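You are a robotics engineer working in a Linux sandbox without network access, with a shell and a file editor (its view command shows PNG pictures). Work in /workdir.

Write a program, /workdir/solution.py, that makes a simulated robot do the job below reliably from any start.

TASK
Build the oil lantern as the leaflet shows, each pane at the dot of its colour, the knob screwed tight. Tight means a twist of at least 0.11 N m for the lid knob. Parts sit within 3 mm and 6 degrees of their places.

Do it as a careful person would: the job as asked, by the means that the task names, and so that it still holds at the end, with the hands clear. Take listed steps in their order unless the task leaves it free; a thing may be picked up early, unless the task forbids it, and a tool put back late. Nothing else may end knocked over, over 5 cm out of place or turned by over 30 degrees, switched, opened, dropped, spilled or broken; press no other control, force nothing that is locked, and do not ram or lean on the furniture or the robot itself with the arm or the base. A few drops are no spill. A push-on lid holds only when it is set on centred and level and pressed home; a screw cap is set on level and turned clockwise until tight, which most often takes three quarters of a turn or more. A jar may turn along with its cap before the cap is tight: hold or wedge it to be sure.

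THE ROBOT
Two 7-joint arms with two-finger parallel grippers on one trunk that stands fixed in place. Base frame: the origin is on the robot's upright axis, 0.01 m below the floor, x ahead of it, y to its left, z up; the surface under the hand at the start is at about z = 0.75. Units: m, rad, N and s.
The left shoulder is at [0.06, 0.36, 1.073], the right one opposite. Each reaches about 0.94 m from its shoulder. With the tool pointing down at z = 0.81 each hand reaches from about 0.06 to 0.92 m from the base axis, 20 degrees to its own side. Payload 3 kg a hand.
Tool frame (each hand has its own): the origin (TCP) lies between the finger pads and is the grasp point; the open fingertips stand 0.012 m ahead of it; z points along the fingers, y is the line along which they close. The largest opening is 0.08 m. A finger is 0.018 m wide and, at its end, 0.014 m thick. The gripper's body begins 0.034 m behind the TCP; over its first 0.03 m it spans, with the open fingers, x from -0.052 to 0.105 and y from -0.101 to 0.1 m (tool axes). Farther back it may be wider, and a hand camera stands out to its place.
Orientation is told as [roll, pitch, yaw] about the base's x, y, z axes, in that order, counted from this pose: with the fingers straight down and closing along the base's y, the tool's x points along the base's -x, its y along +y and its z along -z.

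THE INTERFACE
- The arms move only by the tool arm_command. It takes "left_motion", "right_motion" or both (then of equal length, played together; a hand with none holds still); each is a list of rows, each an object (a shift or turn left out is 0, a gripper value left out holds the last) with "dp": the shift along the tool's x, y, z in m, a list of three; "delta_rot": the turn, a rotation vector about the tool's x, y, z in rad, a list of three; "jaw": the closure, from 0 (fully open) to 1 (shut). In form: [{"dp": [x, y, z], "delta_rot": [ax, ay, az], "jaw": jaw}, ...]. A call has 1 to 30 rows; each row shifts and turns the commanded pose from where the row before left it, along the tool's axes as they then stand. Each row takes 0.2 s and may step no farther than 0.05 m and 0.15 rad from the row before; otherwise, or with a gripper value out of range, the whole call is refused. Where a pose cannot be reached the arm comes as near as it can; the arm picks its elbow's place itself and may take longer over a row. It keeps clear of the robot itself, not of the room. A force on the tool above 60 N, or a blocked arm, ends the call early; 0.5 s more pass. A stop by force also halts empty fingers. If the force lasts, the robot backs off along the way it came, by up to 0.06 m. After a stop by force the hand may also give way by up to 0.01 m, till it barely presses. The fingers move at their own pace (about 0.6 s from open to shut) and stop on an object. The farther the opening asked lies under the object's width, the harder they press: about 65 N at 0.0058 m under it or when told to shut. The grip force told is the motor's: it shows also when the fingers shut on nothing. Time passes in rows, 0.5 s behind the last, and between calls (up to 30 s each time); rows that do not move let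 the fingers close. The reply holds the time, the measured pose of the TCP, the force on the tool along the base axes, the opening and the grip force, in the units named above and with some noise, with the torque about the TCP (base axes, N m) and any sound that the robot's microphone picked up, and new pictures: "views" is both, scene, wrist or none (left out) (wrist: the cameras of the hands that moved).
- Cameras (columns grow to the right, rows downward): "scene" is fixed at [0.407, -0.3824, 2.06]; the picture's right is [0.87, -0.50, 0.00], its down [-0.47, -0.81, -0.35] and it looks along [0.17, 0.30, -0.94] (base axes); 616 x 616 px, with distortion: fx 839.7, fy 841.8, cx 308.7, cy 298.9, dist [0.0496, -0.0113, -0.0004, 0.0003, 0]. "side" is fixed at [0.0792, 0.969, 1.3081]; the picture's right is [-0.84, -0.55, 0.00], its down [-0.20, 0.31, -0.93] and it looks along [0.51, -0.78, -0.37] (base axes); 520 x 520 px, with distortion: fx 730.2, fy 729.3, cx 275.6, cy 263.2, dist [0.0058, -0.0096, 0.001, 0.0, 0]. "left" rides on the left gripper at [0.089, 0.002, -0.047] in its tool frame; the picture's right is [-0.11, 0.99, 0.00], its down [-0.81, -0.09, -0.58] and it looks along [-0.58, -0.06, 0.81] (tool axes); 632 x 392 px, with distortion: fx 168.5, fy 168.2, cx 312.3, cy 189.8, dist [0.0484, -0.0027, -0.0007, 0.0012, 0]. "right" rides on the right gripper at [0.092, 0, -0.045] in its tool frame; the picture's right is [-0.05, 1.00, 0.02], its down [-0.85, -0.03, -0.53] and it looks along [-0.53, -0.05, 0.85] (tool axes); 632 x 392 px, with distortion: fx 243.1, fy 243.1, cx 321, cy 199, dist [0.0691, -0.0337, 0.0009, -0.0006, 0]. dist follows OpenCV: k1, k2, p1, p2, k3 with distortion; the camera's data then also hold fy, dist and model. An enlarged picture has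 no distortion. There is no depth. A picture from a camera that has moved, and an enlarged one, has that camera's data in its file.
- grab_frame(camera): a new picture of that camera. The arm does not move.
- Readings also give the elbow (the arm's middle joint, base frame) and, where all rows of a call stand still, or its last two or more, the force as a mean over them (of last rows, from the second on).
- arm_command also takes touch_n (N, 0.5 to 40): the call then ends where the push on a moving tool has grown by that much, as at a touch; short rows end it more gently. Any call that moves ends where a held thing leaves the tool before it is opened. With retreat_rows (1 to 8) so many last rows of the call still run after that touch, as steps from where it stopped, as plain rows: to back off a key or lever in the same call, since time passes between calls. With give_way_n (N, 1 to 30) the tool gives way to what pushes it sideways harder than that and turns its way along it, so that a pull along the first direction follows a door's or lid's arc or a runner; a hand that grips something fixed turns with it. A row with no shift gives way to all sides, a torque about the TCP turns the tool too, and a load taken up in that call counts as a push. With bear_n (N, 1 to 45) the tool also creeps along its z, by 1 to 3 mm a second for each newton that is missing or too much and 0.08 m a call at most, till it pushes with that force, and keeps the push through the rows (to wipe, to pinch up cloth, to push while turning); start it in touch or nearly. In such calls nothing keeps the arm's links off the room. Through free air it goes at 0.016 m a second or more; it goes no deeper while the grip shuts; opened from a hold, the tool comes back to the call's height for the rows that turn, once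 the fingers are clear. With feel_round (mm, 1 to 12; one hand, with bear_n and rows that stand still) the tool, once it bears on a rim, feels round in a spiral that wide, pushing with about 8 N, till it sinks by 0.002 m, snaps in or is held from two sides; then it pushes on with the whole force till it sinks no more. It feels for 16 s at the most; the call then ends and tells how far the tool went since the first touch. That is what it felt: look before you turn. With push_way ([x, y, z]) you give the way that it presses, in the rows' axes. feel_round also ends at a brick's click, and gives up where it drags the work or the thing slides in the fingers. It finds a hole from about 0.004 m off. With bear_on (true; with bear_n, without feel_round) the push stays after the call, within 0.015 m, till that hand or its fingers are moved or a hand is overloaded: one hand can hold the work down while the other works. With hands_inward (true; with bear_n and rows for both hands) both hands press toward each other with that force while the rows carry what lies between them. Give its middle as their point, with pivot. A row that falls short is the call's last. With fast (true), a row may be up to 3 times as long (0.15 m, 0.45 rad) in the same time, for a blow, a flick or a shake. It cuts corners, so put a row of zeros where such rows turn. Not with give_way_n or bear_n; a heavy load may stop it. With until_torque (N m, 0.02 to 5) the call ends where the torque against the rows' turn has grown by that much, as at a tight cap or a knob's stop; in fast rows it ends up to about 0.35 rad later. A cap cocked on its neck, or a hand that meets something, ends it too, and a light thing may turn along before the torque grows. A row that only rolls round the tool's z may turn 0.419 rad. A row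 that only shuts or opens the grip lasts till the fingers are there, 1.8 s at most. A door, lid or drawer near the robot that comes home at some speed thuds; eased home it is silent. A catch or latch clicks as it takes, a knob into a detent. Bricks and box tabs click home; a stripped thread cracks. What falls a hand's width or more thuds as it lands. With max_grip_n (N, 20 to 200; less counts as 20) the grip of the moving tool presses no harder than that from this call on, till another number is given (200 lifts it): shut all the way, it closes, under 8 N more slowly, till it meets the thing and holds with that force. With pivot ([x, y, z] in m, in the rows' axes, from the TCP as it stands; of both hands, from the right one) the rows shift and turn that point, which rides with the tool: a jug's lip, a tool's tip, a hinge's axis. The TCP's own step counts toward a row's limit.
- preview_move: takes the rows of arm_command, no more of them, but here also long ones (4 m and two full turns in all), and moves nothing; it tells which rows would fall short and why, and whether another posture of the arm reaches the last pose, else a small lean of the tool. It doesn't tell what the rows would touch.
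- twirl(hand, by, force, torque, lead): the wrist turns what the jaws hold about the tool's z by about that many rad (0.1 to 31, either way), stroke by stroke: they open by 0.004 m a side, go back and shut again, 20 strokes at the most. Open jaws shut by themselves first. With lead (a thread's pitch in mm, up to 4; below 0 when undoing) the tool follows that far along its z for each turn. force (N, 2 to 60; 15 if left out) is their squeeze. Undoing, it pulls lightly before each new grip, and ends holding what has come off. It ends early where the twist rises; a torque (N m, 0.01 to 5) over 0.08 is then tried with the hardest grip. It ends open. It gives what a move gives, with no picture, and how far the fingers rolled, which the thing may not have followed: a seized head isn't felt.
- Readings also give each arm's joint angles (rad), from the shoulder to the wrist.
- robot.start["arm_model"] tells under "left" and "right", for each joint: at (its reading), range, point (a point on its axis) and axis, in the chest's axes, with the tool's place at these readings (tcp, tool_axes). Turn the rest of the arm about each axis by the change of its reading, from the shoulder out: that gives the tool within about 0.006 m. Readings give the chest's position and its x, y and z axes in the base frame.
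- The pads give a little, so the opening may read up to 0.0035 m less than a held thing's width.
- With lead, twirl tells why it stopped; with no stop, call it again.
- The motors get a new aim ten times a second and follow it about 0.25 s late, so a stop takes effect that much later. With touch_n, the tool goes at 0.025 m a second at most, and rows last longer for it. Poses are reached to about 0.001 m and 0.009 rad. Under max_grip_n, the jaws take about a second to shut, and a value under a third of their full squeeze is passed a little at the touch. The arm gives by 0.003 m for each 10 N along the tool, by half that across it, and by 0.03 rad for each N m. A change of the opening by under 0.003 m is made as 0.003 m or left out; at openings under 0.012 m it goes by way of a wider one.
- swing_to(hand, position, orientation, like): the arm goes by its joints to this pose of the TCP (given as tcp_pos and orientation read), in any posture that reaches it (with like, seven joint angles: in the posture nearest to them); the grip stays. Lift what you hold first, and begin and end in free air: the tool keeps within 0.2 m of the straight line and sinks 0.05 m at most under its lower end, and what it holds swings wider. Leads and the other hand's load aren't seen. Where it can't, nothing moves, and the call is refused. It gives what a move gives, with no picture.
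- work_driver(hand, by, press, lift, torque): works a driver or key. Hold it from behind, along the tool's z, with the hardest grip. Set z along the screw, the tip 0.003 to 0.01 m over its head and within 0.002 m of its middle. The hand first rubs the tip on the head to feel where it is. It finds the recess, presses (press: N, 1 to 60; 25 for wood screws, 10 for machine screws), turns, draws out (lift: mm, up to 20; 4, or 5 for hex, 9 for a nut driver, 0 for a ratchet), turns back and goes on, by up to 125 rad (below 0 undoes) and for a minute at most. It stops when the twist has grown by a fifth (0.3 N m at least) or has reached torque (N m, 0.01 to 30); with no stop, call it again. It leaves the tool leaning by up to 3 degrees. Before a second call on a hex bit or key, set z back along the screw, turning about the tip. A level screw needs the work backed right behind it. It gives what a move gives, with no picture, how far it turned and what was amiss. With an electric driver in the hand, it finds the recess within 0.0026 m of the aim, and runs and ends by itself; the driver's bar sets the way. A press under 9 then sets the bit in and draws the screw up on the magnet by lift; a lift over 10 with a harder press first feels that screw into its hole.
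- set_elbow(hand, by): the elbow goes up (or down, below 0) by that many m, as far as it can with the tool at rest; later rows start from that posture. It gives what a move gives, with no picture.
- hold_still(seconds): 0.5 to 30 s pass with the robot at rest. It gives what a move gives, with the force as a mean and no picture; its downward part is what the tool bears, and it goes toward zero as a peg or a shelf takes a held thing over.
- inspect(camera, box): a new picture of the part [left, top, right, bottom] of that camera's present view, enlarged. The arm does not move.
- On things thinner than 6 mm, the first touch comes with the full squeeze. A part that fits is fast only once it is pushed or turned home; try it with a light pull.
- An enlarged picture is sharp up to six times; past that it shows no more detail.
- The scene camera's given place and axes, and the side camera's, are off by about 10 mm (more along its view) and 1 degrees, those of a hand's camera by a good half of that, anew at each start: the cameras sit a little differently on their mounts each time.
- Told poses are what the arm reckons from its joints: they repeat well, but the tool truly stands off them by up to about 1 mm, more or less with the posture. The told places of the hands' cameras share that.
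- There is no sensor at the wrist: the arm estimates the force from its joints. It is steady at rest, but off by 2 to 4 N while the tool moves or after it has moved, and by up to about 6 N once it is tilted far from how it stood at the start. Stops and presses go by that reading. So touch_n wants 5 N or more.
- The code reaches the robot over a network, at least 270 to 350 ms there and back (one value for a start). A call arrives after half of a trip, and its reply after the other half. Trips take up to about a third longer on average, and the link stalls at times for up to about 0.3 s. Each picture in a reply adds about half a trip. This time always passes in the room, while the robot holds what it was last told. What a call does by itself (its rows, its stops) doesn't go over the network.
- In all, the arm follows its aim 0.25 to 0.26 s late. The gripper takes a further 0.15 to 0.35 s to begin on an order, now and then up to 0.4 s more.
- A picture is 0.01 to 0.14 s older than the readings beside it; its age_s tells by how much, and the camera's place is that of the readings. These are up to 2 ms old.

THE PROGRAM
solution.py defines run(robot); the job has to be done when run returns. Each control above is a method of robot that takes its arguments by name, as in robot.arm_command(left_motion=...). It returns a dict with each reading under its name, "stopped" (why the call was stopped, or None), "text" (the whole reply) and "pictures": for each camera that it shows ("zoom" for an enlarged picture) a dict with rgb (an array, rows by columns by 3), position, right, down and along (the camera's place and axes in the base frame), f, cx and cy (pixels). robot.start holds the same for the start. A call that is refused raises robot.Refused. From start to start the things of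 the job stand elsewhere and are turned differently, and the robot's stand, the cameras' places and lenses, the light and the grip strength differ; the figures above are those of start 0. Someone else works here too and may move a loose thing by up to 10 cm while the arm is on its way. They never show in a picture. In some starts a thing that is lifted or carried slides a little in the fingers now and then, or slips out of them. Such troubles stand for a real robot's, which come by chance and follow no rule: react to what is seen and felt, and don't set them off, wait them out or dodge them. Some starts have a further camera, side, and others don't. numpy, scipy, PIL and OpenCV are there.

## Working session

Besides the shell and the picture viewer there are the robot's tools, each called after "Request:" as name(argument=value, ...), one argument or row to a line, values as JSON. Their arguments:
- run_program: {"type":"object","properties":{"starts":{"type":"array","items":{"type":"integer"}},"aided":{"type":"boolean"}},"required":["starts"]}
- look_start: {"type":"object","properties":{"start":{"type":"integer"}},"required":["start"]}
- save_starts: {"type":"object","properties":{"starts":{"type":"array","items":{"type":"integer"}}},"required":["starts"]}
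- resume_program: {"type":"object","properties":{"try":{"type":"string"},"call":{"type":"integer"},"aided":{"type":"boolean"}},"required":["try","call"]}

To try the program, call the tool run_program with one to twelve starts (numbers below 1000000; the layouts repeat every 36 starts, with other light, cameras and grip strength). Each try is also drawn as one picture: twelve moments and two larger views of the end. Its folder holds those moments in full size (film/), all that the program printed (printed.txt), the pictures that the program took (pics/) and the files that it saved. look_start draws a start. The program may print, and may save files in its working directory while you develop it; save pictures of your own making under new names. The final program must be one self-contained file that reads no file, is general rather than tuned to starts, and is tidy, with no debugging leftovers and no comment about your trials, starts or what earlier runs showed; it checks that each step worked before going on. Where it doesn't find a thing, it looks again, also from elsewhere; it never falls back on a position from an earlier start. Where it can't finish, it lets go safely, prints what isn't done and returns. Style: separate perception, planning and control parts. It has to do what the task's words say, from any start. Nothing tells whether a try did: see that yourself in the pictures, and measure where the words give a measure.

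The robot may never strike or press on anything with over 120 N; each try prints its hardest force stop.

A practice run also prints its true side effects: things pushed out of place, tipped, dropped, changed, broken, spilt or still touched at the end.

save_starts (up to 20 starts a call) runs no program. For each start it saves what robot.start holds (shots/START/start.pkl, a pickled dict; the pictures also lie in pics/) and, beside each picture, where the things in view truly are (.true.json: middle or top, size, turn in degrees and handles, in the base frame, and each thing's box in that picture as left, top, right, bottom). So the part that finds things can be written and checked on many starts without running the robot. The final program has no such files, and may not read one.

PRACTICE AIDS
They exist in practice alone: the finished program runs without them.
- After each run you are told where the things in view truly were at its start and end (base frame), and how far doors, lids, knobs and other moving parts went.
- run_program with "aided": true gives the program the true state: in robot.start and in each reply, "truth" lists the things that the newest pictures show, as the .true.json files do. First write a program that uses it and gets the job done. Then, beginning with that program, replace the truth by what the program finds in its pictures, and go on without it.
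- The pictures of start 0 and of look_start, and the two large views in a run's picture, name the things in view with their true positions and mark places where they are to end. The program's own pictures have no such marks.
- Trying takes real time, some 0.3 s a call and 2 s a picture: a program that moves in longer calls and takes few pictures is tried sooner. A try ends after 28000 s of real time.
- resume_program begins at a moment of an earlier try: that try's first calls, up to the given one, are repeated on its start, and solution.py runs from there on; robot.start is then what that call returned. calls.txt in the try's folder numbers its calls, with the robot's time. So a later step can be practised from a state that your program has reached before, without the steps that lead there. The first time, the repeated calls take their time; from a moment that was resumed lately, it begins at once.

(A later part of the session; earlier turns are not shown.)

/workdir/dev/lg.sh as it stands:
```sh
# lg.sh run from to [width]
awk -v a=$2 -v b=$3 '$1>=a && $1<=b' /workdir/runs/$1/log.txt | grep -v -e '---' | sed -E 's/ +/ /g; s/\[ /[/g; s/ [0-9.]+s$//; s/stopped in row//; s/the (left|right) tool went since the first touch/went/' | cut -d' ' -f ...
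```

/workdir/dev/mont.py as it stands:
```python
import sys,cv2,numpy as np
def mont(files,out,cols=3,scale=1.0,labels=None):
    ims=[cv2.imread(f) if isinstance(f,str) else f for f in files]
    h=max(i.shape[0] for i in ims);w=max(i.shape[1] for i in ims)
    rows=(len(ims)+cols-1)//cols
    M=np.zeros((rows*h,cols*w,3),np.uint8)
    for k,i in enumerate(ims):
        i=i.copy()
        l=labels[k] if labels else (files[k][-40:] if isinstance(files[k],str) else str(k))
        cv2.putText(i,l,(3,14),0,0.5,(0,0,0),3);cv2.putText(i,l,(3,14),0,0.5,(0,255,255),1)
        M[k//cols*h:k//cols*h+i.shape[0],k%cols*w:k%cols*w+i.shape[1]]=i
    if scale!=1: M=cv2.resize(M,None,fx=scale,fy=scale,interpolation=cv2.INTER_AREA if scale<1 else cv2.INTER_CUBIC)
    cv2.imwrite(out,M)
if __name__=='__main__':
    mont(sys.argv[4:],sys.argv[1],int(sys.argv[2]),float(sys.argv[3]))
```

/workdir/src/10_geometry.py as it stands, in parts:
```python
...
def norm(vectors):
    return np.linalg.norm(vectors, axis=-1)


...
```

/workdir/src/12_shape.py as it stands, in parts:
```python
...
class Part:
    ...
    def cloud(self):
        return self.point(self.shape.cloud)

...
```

```bash
cd /workdir && cat runs/027_start5/joints.txt | sed 's/ right//; s/, / /g'; cat runs/027_start5/log.txt | cut -c1-170
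```

```text
1 [0.6594 0.0397 0.9993] [0.002 0.002 1.303] [0.353 0.632 0.318 1.372 -0.202 1.171 -0.611] [0.2851 -0.2489 1.2821]
2 [0.6599 0.0404 0.9998] [0.004 -0.002 1.3] [-0.082 0.883 1.025 1.333 -0.745 1.328 -0.356] [0.3361 -0.3121 1.24]
3 [0.6601 0.0405 0.9998] [0.004 -0.002 1.3] [0.215 0.67 0.515 1.363 -0.33 1.194 -0.545] [0.2979 -0.2669 1.2761]
4 [0.6601 0.0403 0.9998] [0.004 -0.002 1.3] [0.347 0.634 0.325 1.368 -0.202 1.173 -0.609] [0.286 -0.25 1.2809]
5 [0.6604 0.0401 1.0095] [0.004 -0.002 1.3] [0.347 0.625 0.328 1.358 -0.201 1.192 -0.611] [0.285 -0.2509 1.2831]
6 [0.5999 -0.2007 1.0006] [0.002 -0.007 0.495] [0.12 0.12 0.169 2.112 -0.023 0.906 -0.194] [0.1761 -0.3321 1.3769]
7 [0.5995 -0.2001 0.9999] [0.004 0.005 0.498] [1.363 0.278 -1.122 2.093 0.309 0.955 -0.428] [0.1581 -0.257 1.367]
8 [0.6 -0.2001 0.9998] [0.004 0.003 0.498] [1.176 0.204 -0.92 2.096 0.204 0.935 -0.354] [0.164 -0.281 1.372]
9 [0.5999 -0.1999 0.9996] [0.004 0.005 0.498] [1.178 0.206 -0.92 2.096 0.206 0.935 -0.354] [0.164 -0.281 1.372]
10 [0.5998 -0.2003 1.0098] [0.004 0.005 0.498] [1.183 0.185 -0.925 2.087 0.183 0.956 -0.339] [0.1609 -0.286 1.375]
11 [0.8401 -0.1998 0.9998] [-0.004 -0.499 1.005] [0.471 0.766 -0.483 1.293 0.881 0.965 -1.3] [0.3189 -0.2708 1.25]
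12 [0.8396 -0.2001 0.9996] [0.002 -0.497 0.998] [-0.52 0.993 1.012 1.321 -0.539 0.846 -0.634] [0.3449 -0.4428 1.209]
13 [0.8403 -0.2003 1.0006] [0.002 -0.499 0.997] [-0.154 0.744 0.414 1.339 0.148 0.784 -0.972] [0.3311 -0.3678 1.254]
14 [0.8401 -0.1999 1.0] [0.002 -0.499 0.997] [0.049 0.709 0.134 1.33 0.398 0.813 -1.094] [0.3272 -0.3362 1.26]
15 [0.84 -0.2 1.0098] [0.002 -0.497 0.999] [0.049 0.698 0.133 1.321 0.391 0.833 -1.084] [0.3249 -0.336 1.262]
  2     5 swung
  3     7    ! right [0.6601, 0.0405, 0.9998] [-1.4, -1.2, -0.7] 0.08 right hand out of reach, approached as far as the arm can: row 1
  3     7 set
  4     8    ! right [0.6601, 0.0403, 0.9998] [-0.1, -1.0, -1.1] 0.08 right hand out of reach, approached as far as the arm can: row 1
  4     8 set
  5     9 [0.4 0.1 9.5]
  7    14 swung
  8    16    ! right [0.6, -0.2001, 0.9998] [-0.8, -1.0, 0.0] 0.08 right hand out of reach, approached as far as the arm can: row 1
  8    16 set
  9    17    ! right [0.5999, -0.1999, 0.9996] [-0.8, -0.9, 0.0] 0.08 right hand out of reach, approached as far as the arm can: row 1
  9    17 set
 10    18 [-0.2 -0.3  9.8]
 12    24 swung
 13    26    ! right [0.8403, -0.2003, 1.0006] [0.7, -0.9, 0.0] 0.08 right hand out of reach, approached as far as the arm can: row 1
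 13    26 set
 14    27    ! right [0.8401, -0.1999, 1.0] [-1.4, -2.6, 0.4] 0.08 right hand out of reach, approached as far as the arm can: row 1
 14    27 set
 15    28 [0.  0.  9.8]
 15    28 END
 15    28 real 13 cpu 0
```

View /workdir/view/a.png

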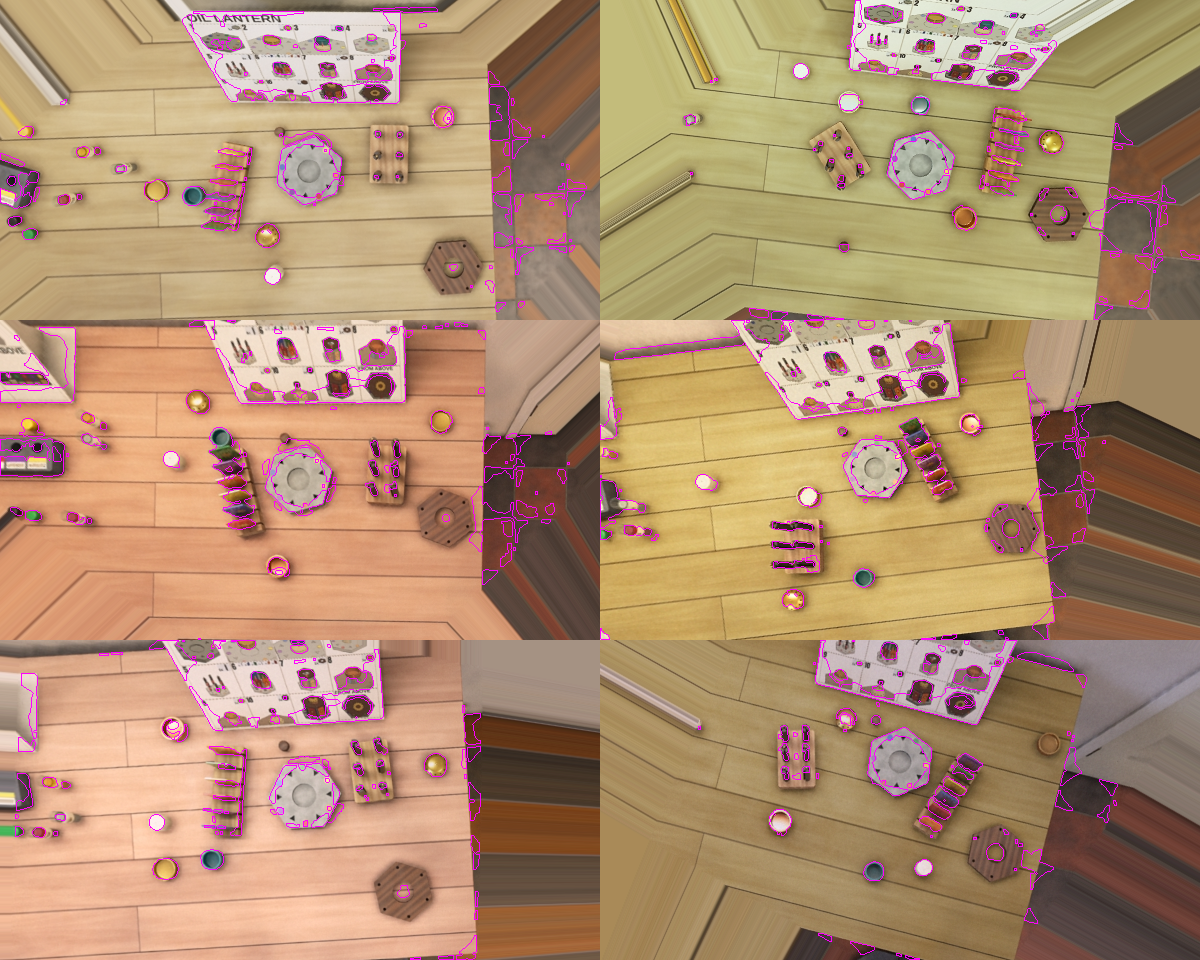

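```bash
cd /workdir && sh dev/lg.sh 022_start9 60 68 | grep '#'; sh dev/lg.sh 022_start5 75 80 | grep '#'; cd dev; python - <<'F'
from lib import *
print(CUP.cloud[norm(CUP.cloud[:,:2])<18], CANDLE.high, CANDLE.low, len(CANDLE.cloud),KNOB.high,KNOB.low)
F
cd /workdir; python dev/mont.py view/a.png 3 0.6 runs/022_start9/ov/33.jpg runs/022_start5/ov/39.jpg runs/022_start8/ov/127.jpg
```

```text
 60 134 #29 see cup 0.84 d[-0.8 -1.8 -0. ] r[-0. -0. 0.] true[0.2 -0.4 1.7]
 61 134 #30 see bowl 0.37 d[-3.8 -5.8 0. ] r[-0. -0. 0.]
 62 134 #31 see bowl 0.74 d[0.7 0.5 -0. ] r[-0. -0. 0.]
 63 134 #32 see dish 0.83 d[-0.3 -1.7 -0. ] r[-0. -0. 0.] true[-1.7 -0.1 1.7]
 64 134 #33 see candle 0.72 d[-0.2 -5.6 0. ] r[-0. 0. 0.] true[-332.2 -35.6 1.5]
 65 134 #34 see knob 0.83 d[0.6 -1.5 -0. ] r[-0. -0. 0.]
 68 176 #35 see pane rack 0.75 d[-0.7 0.6 0.5] r[-0. -0. 0.3]
 76 203 #38 see knob 0.86 d[-0.1 0.8 -0.2] r[0. -0. 0.]
 78 206 #39 see knob 0.05 d[1.5 1.8 -0. ] r[0. 0. 0.]
 80 219 #40 see knob 0.02 d[-3.6 0.4 0. ] r[-0. 0. -0.]
[] [17.96 17.96 32.4 ] [-17.96  -17.96    3.047] 113 [11.55 11.55 16.7 ] [-11.55 -11.55   0.  ]
```

View /workdir/view/a.png

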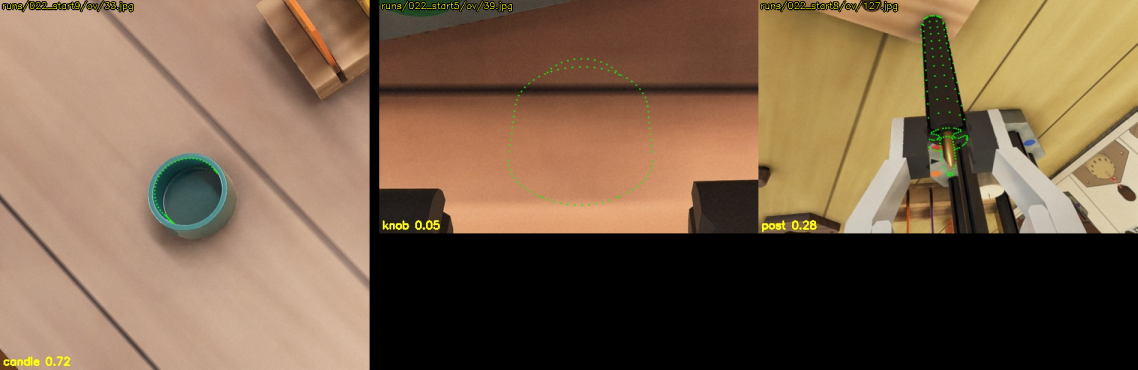

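```bash
cd /workdir && wc -l src/*.py && cat src/00_head.py src/10_geometry.py src/12_shape.py src/14_kit.py
```

```text
   38 src/00_head.py
  176 src/10_geometry.py
   99 src/12_shape.py
   95 src/14_kit.py
   68 src/20_view.py
  165 src/22_fit.py
  143 src/24_camera.py
   73 src/26_world.py
  250 src/30_plan.py
  130 src/40_arm.py
  199 src/50_scout.py
  204 src/60_job.py
 1640 total
"""Builds the oil lantern with two arms.

Geometry    poses, and models of the kit's parts
Perception  finds parts by fitting the models' edges to pictures
Planning    arm kinematics, clearance, choice of grips and ways
Control     moves an arm, grips, feels and presses
Job         the leaflet's steps, each checked before the next
"""
import itertools
from collections import namedtuple
from contextlib import contextmanager

import cv2
import numpy as np
from scipy import ndimage
from scipy.optimize import least_squares, linear_sum_assignment
from scipy.spatial.transform import Rotation

MM = 0.001
DEG = np.pi / 180
SIXTH = np.pi / 3
EX, EY, UP = np.eye(3)
DOWN = np.diag([-1.0, 1.0, -1.0])
HANDS = {"left": 1, "right": -1}


class Trouble(Exception):
    """Something did not work out; the text tells what."""


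class Lost(Trouble):
    """A part is not where it was believed to be."""

    def __init__(self, part):
        super().__init__(f"the {part.name} is not where it was")
        self.part = part


# ---------------------------------------------------------------------------
# Geometry
# ---------------------------------------------------------------------------

def rot(vector):
    return Rotation.from_rotvec(vector).as_matrix()


def rotvec(matrix):
    return Rotation.from_matrix(matrix).as_rotvec()


def norm(vectors):
    return np.linalg.norm(vectors, axis=-1)


def unit(vectors):
    return vectors / np.maximum(norm(vectors), 1e-12)[..., None]


def heading(angle):
    """Level unit vectors at these angles."""
    return np.stack([np.cos(angle), np.sin(angle), np.zeros_like(angle)], axis=-1)


def bearing(vector):
    return np.arctan2(vector[..., 1], vector[..., 0])


def wrap(angle, period=2 * np.pi):
    return (angle + period / 2) % period - period / 2


def level(vector):
    return vector * (1, 1, 0)


class Pose:
    """A frame: its origin p, and its axes as the columns of R."""

    def __init__(self, p=(0, 0, 0), R=None):
        self.p = np.array(p, float)
        self.R = np.eye(3) if R is None else np.array(R, float)

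    @classmethod
    def upright(cls, p, yaw=0.0):
        return cls(p, rot(UP * yaw))

    def __matmul__(self, other):
        return Pose(self(other.p), self.R @ other.R)

    def __call__(self, points):
        return np.asarray(points) @ self.R.T + self.p

    def local(self, points):
        return (np.asarray(points) - self.p) @ self.R

    def inverse(self):
        return Pose(-self.p @ self.R, self.R.T)

    def shifted(self, by):
        return Pose(self.p + by, self.R)

    def turned(self, vector, about=None):
        about = self.p if about is None else about
        turn = rot(vector)
        return Pose(about + turn @ (self.p - about), turn @ self.R)

    def toward(self, other, share):
        turn = rotvec(self.R.T @ other.R)
        return Pose(self.p + share * (other.p - self.p), self.R @ rot(share * turn))

    def angle_to(self, other):
        return norm(rotvec(self.R.T @ other.R))

    @property
    def yaw(self):
        return bearing(self.R[:, 0])

    @property
    def lean(self):
        return np.arccos(np.clip(self.R[2, 2], -1, 1))


def ring(count, radius, start=0.0):
    """Points spaced evenly round a circle, as x and y."""
    return radius * heading(start + np.arange(count) * 2 * np.pi / count)[:, :2]


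def line_edge(a, b, step):
    """Points along a straight edge, each with the edge's direction."""
    a, b = np.array(a, float), np.array(b, float)
    count = max(1, int(norm(b - a) / step))
    shares = (np.arange(count) + 1.0) / (count + 1)
    return np.hstack([a + shares[:, None] * (b - a), np.tile(unit(b - a), (count, 1))])


def circle_edge(centre, radius, step):
    count = max(8, int(2 * np.pi * radius / step))
    angles = np.arange(count) * 2 * np.pi / count
    return np.hstack([centre + radius * heading(angles), heading(angles + np.pi / 2)])


def loop_edge(corners, step):
    return np.vstack([line_edge(a, b, step) for a, b in zip(corners, np.roll(corners, -1, 0))])


def at_height(outline, z):
    return np.column_stack([outline, np.full(len(outline), z)])


def within(outline, points):
    """Which of the plane points lie inside the polygon."""
    x, y = points[..., 0], points[..., 1]
    inside = np.zeros(x.shape, bool)
    for (x0, y0), (x1, y1) in zip(outline, np.roll(outline, -1, 0)):
        if y0 != y1:
            inside ^= ((y0 > y) != (y1 > y)) & (x < x0 + (y - y0) * (x1 - x0) / (y1 - y0))
    return inside


class Lathe:
    """A round solid; its profile of (radius, height) runs from the axis back to the axis.

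    The corners listed in smooth show only where they form the outline.
    """

    def __init__(self, profile, step, smooth=(), at=(0, 0, 0)):
        self.profile, self.step, self.at = np.array(profile, float), step, np.array(at)
        self.rims = {i: circle_edge(UP * z, r, step) for i, (r, z) in enumerate(profile) if r > 0}
        self.smooth = smooth

    def holds(self, points):
        points = points - self.at
        return within(self.profile, np.stack([norm(points[..., :2]) + 1e-6, points[..., 2]], -1))

    def edges(self, eye):
        eye, edges, slopes = eye - self.at, [], np.diff(self.profile, axis=0)
        for i, rim in self.rims.items():
            if i in self.smooth:
                sight = eye - rim[:, :3]
                outward = (sight * unit(level(rim[:, :3]))).sum(1)
                before, after = (dz * outward - dr * sight[:, 2] for dr, dz in slopes[i - 1:i + 1])
                rim = rim[before * after < 0]
            edges.append(rim)
        for (r, z), (dr, dz) in zip(self.profile, slopes):
            cosine = (r + dr * (eye[2] - z) / max(dz, 1e-6)) / max(norm(eye[:2]), 1e-6)
            if dz > self.step and abs(cosine) < 1:
                for way in heading(bearing(eye) + np.array([-1, 1]) * np.arccos(cosine)):
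                    foot = way * r + UP * z
                    edges.append(line_edge(foot, foot + way * dr + UP * dz, self.step))
        return np.vstack(edges) + np.r_[self.at, 0, 0, 0]


class Prism:
    """A polygon in the first two axes of order, drawn out from low to high along the third."""

    def __init__(self, outline, low, high, step, side_step=None, order=(0, 1, 2)):
        self.outline, self.low, self.high = np.array(outline, float), low, high
        self.order = list(order)
        foot, top = at_height(self.outline, low), at_height(self.outline, high)
        lines = [loop_edge(foot, step), loop_edge(top, step)]
        lines += [line_edge(a, b, side_step or step) for a, b in zip(foot, top)]
        back = np.argsort(order)
        self.lines = np.vstack(lines)[:, np.r_[back, back + 3]]

    def holds(self, points):
        points = points[..., self.order]
        inside = (points[..., 2] > self.low) & (points[..., 2] < self.high)
        inside[inside] = within(self.outline, points[inside])
        return inside

    def edges(self, eye):
        return self.lines


class Shape:
    """A model in mm, with its origin on its axis.

    marks are edges drawn on it; turns tells how often it looks the same in a turn (0: round).
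    """

    def __init__(self, solids, marks=(), turns=0):
        self.solids, self.marks, self.turns = solids, list(marks), turns
        rims = np.vstack([solid.edges(1e4 * way)[:, :3] for solid in solids for way in (EX, EY)])
        self.low, self.high = rims.min(0), rims.max(0)
        self.radius = norm(rims[:, :2]).max()
        x, y, z = [np.arange(b - 0.1, a, -step) for a, b, step in zip(self.low, self.high, (7, 7, 2))]
        grid = np.stack(np.meshgrid(x, y, z), -1).reshape(-1, len(z), 3)
        solid = self.holds(grid)
        tops = grid[np.arange(len(grid)), solid.argmax(1)][solid.any(1)]
        self.cloud = np.unique(np.vstack([rims, tops]).round(1), axis=0)

    def holds(self, points):
        return np.any([solid.holds(points) for solid in self.solids], axis=0)

    def edges(self, eye):
        return np.vstack([solid.edges(eye) for solid in self.solids] + self.marks)

    def hides(self, points, eye):
        ways = unit(eye - points) + 1e-9
        bounds = (np.array([self.low, self.high])[:, None] - points) / ways
        near, far = np.maximum(bounds.min(0).max(1), 0.6), bounds.max(0).min(1)
        hidden = (far > near) & (near < norm(eye - points))
        if hidden.any():
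            steps = near[hidden, None] + (far - near)[hidden, None] * np.linspace(0, 1, 20) ** 2
            along = points[hidden, None] + ways[hidden, None] * steps[..., None]
            hidden[hidden] = self.holds(along).any(1)
        return hidden


class Part:
    """A thing in the room, loose or in a seat; scale is the length of one unit of its shape."""

    def __init__(self, name, shape, pose=None, scale=MM, seat=None):
        self.name, self.shape, self.pose, self.scale, self.seat = name, shape, pose, scale, seat

    def at(self, pose):
        return Part(self.name, self.shape, pose, self.scale, self.seat)

    @property
    def root(self):
        """The lowest of the things that carry this one."""
        return self.seat.holder.root if self.seat else self

    @property
    def radius(self):
        return self.shape.radius * self.scale

    @property
    def extent(self):
        """How far the part reaches from its middle."""
        return np.hypot(self.shape.radius, (self.shape.high - self.shape.low)[2] / 2) * self.scale

    def point(self, local):
        return self.pose(np.asarray(local) * self.scale)

    def frame(self, local, yaw=0.0):
        return self.pose @ Pose.upright(np.asarray(local) * self.scale, yaw)

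    @property
    def cloud(self):
        return self.point(self.shape.cloud)

    @property
    def middle(self):
        return self.point((self.shape.low + self.shape.high) / 2)

    def hides(self, points, eye):
        local = self.pose.local
        return self.shape.hides(local(points) / self.scale, local(eye) / self.scale)

    def edges(self, eye, others=()):
        """The points and directions of the edges that can be seen from the eye."""
        edges = self.shape.edges(self.pose.local(eye) / self.scale)
        points, tangents = self.point(edges[:, :3]), edges[:, 3:] @ self.pose.R.T
        sight = unit(self.middle - eye)
        for part in (self, *others):
            if norm(np.cross(part.middle - eye, sight)) < part.extent + self.extent:
                seen = ~part.hides(points, eye)
                points, tangents = points[seen], tangents[seen]
        return points, tangents


class Seat:
    """A place for a part in a holder, which it enters from above by depth; lengths in mm."""

    def __init__(self, holder, place, depth, yaw=0.0):
        self.holder, self.place, self.depth, self.yaw = holder, place, depth, yaw

    @property
    def pose(self):
        return self.holder.frame(self.place, self.yaw)


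def oblong(half_x, half_y):
    return np.array([(1, 1), (-1, 1), (-1, -1), (1, -1)]) * (half_x, half_y)


def moved_edge(edge, pose):
    return np.hstack([pose(edge[:, :3]), edge[:, 3:] @ pose.R.T])


def post_outline():
    lobe = np.vstack([[(9.05, -2), (3.85, -2), (3.85, 2), (9.05, 2)], ring(12, 9.27, 45 * DEG)[:2]])
    return np.vstack([lobe @ rot(UP * 2 * SIXTH * k)[:2, :2].T for k in range(3)])


# The kit in mm. Its true size differs from this by a common factor, which is measured.
BASE_TOP, RECESS_FLOOR, POST_HEIGHT, TENON, PANE_HEIGHT = 16.4, 12.0, 80.0, 12.5, 77.0
SOCKETS = at_height(ring(6, 57.85), BASE_TOP)
DOTS = at_height(ring(6, 63.05, SIXTH / 2), BASE_TOP)
RACKED_POSTS = np.array([(x, y, 19.5) for x in (-46.9, 0, 46.9) for y in (-24.5, 24.5)])
RACKED_PANES = np.array([(0, 33.45 * (k - 2.5), 4.6) for k in range(6)])
HUES = {"red": 0, "orange": 27, "yellow": 54, "green": 125, "blue": 225, "purple": 280}

BASE = Shape(
    [Prism(ring(6, 83.8), 0, BASE_TOP, 6)],
    [circle_edge(UP * BASE_TOP, 27.0, 4)] + [circle_edge(dot, 6.83, 3) for dot in DOTS]
    + [loop_edge(socket + at_height(ring(3, -7.8, bearing(socket)), 0), 3) for socket in SOCKETS],
    turns=6)
DISH = Shape([Lathe([(0, 0), (25.4, 0), (26.03, 0.65), (26.03, 14.9), (23.17, 14.9), (22.64, 3.7),
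                     (0, 3.7)], 2.5, smooth=(1, 2))])
CUP = Shape([Lathe([(0, 0), (21, 0), (22.03, 1), (22.03, 22.5), (19, 22.5), (18.4, 3.8), (0, 3.8)],
                   2.5, smooth=(1, 2))])
CANDLE = Shape([Lathe([(0, 0), (16.9, 0), (17.96, 1.1), (17.96, 30.3), (17.34, 31.8), (15.8, 32.4),
                       (0, 32.4)], 2, smooth=(1, 2, 3, 4, 5))])
POST = Shape(
    [Prism(post_outline(), 0, POST_HEIGHT, 1.2, 7), Prism(ring(3, -7.3), -TENON, 0, 1.2),
     Lathe([(0, 80), (2.78, 80), (2.78, 88.5), (1, 92.4), (0, 92.4)], 1.2, smooth=(2,))],
    turns=3)
PANE = Shape(
    [Prism([(-22.85, 0), (22.85, 0), (24.65, 1.8), (24.65, 75.2), (22.85, 77), (-22.85, 77),
            (-24.65, 75.2), (-24.65, 1.8)], -1.4, 1.4, 2.5, 1.4, order=(0, 2, 1))],
    turns=2)
CROWN = Shape(
    [Prism(ring(6, 70.9), 0, 10, 5)],
    [circle_edge(UP * 10, 24.6, 3)]
    + [circle_edge(level(socket) + UP * 10, 3.5, 2) for socket in SOCKETS],
    turns=6)
BOWL = Shape([Lathe([(0, 0), (23.3, 0), (23.3, 10.5), (27.06, 10.5), (27.06, 21.7), (21.7, 21.7),
                     (21.7, 3.4), (0, 3.4)], 3)])
LID = Shape(
    [Lathe([(0, 0), (20.7, 0), (20.7, 5.8), (26.07, 5.8), (26.07, 14.9), (19.6, 20.6), (10, 24.2),
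            (1.8, 25.2), (1.8, 32.5), (0, 32.5)], 2, smooth=(5, 6))],
    [moved_edge(circle_edge(0, 1.93, 2),
                Pose(R=rot(UP * k * SIXTH / 2)) @ Pose((23.14, 0, 18), rot(EY * 41.5 * DEG)))
     for k in range(12)],
    turns=12)
KNOB = Shape([Lathe([(0, 0), (7.3, 0), (7.3, 3.5), (11.55, 5.6), (11.55, 15.5), (9, 17.3), (0, 18.3)],
                    1.2, smooth=(3, 4, 5))])
POST_RACK = Shape([Prism(oblong(67.9, 43.9), 0, 19.8, 5)], turns=2)
PANE_RACK = Shape(
    [Prism(oblong(31.5, 100.5), 0, 23.4, 6)],
    [line_edge((-31.5, y + side, 23.4), (31.5, y + side, 23.4), 8)
     for y in RACKED_PANES[:, 1] for side in (-2.3, 2.3)],
    turns=2)
CARD = Pose(R=rot(-EY * 61 * DEG))
LEAFLET = Shape(
    [Prism([(0, 0), (225, 0), CARD(EX * 305)[::2]], -208, 208, 10, order=(0, 2, 1))], turns=1)
FINGER = Shape([Prism([(-0.5, 13), (15, 13), (15, -8), (27, -22), (27, -40), (-0.5, -40)],
                      -10, 10, 10, order=(1, 2, 0))])

# What a rack holds: the shape, where and how deep it sits, and its outline as seen from afar.
Stock = namedtuple("Stock", "shape places depth outlines")
STOCKS = {
    POST_RACK: Stock(POST, RACKED_POSTS, TENON, [
        Lathe([(0, 0), (9.2, 0), (9.2, POST_HEIGHT), (0, POST_HEIGHT)], 4, at=place)
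        for place in RACKED_POSTS]),
    PANE_RACK: Stock(PANE, RACKED_PANES, 19, [
        Prism(oblong(24.65, 1.4) + place[:2], 23.4, place[2] + PANE_HEIGHT, 4, 6)
        for place in RACKED_PANES]),
}

# Ways to grip an upright part: the width between the pads, the height of the fingertips, the play
# of the open jaws and the distance from the axis (mm), the hand's yaws, the force and a cost.
Pinch = namedtuple("Pinch", "width tips play aside yaws force cost",
                   defaults=(14, 0, (0,), 40, 0))
PINCHES = {
    DISH: [Pinch(52.1, 5.6)],
    CUP: [Pinch(43.9, 13.2)],
    CANDLE: [Pinch(35.7, 22)],
    POST: [Pinch(18.4, 55, play=10, yaws=(0, np.pi), force=60)],
    PANE: [Pinch(2.8, 55), Pinch(49.3, 55, yaws=(np.pi / 2,), cost=2)],
    CROWN: [Pinch(37.6, 1.5, play=13, aside=43, yaws=(0, np.pi), force=60)],
    BOWL: [Pinch(54.1, 11.7)],
    LID: [Pinch(52.1, 7.2)],
    KNOB: [Pinch(22.8, 3, force=60)],
}
```

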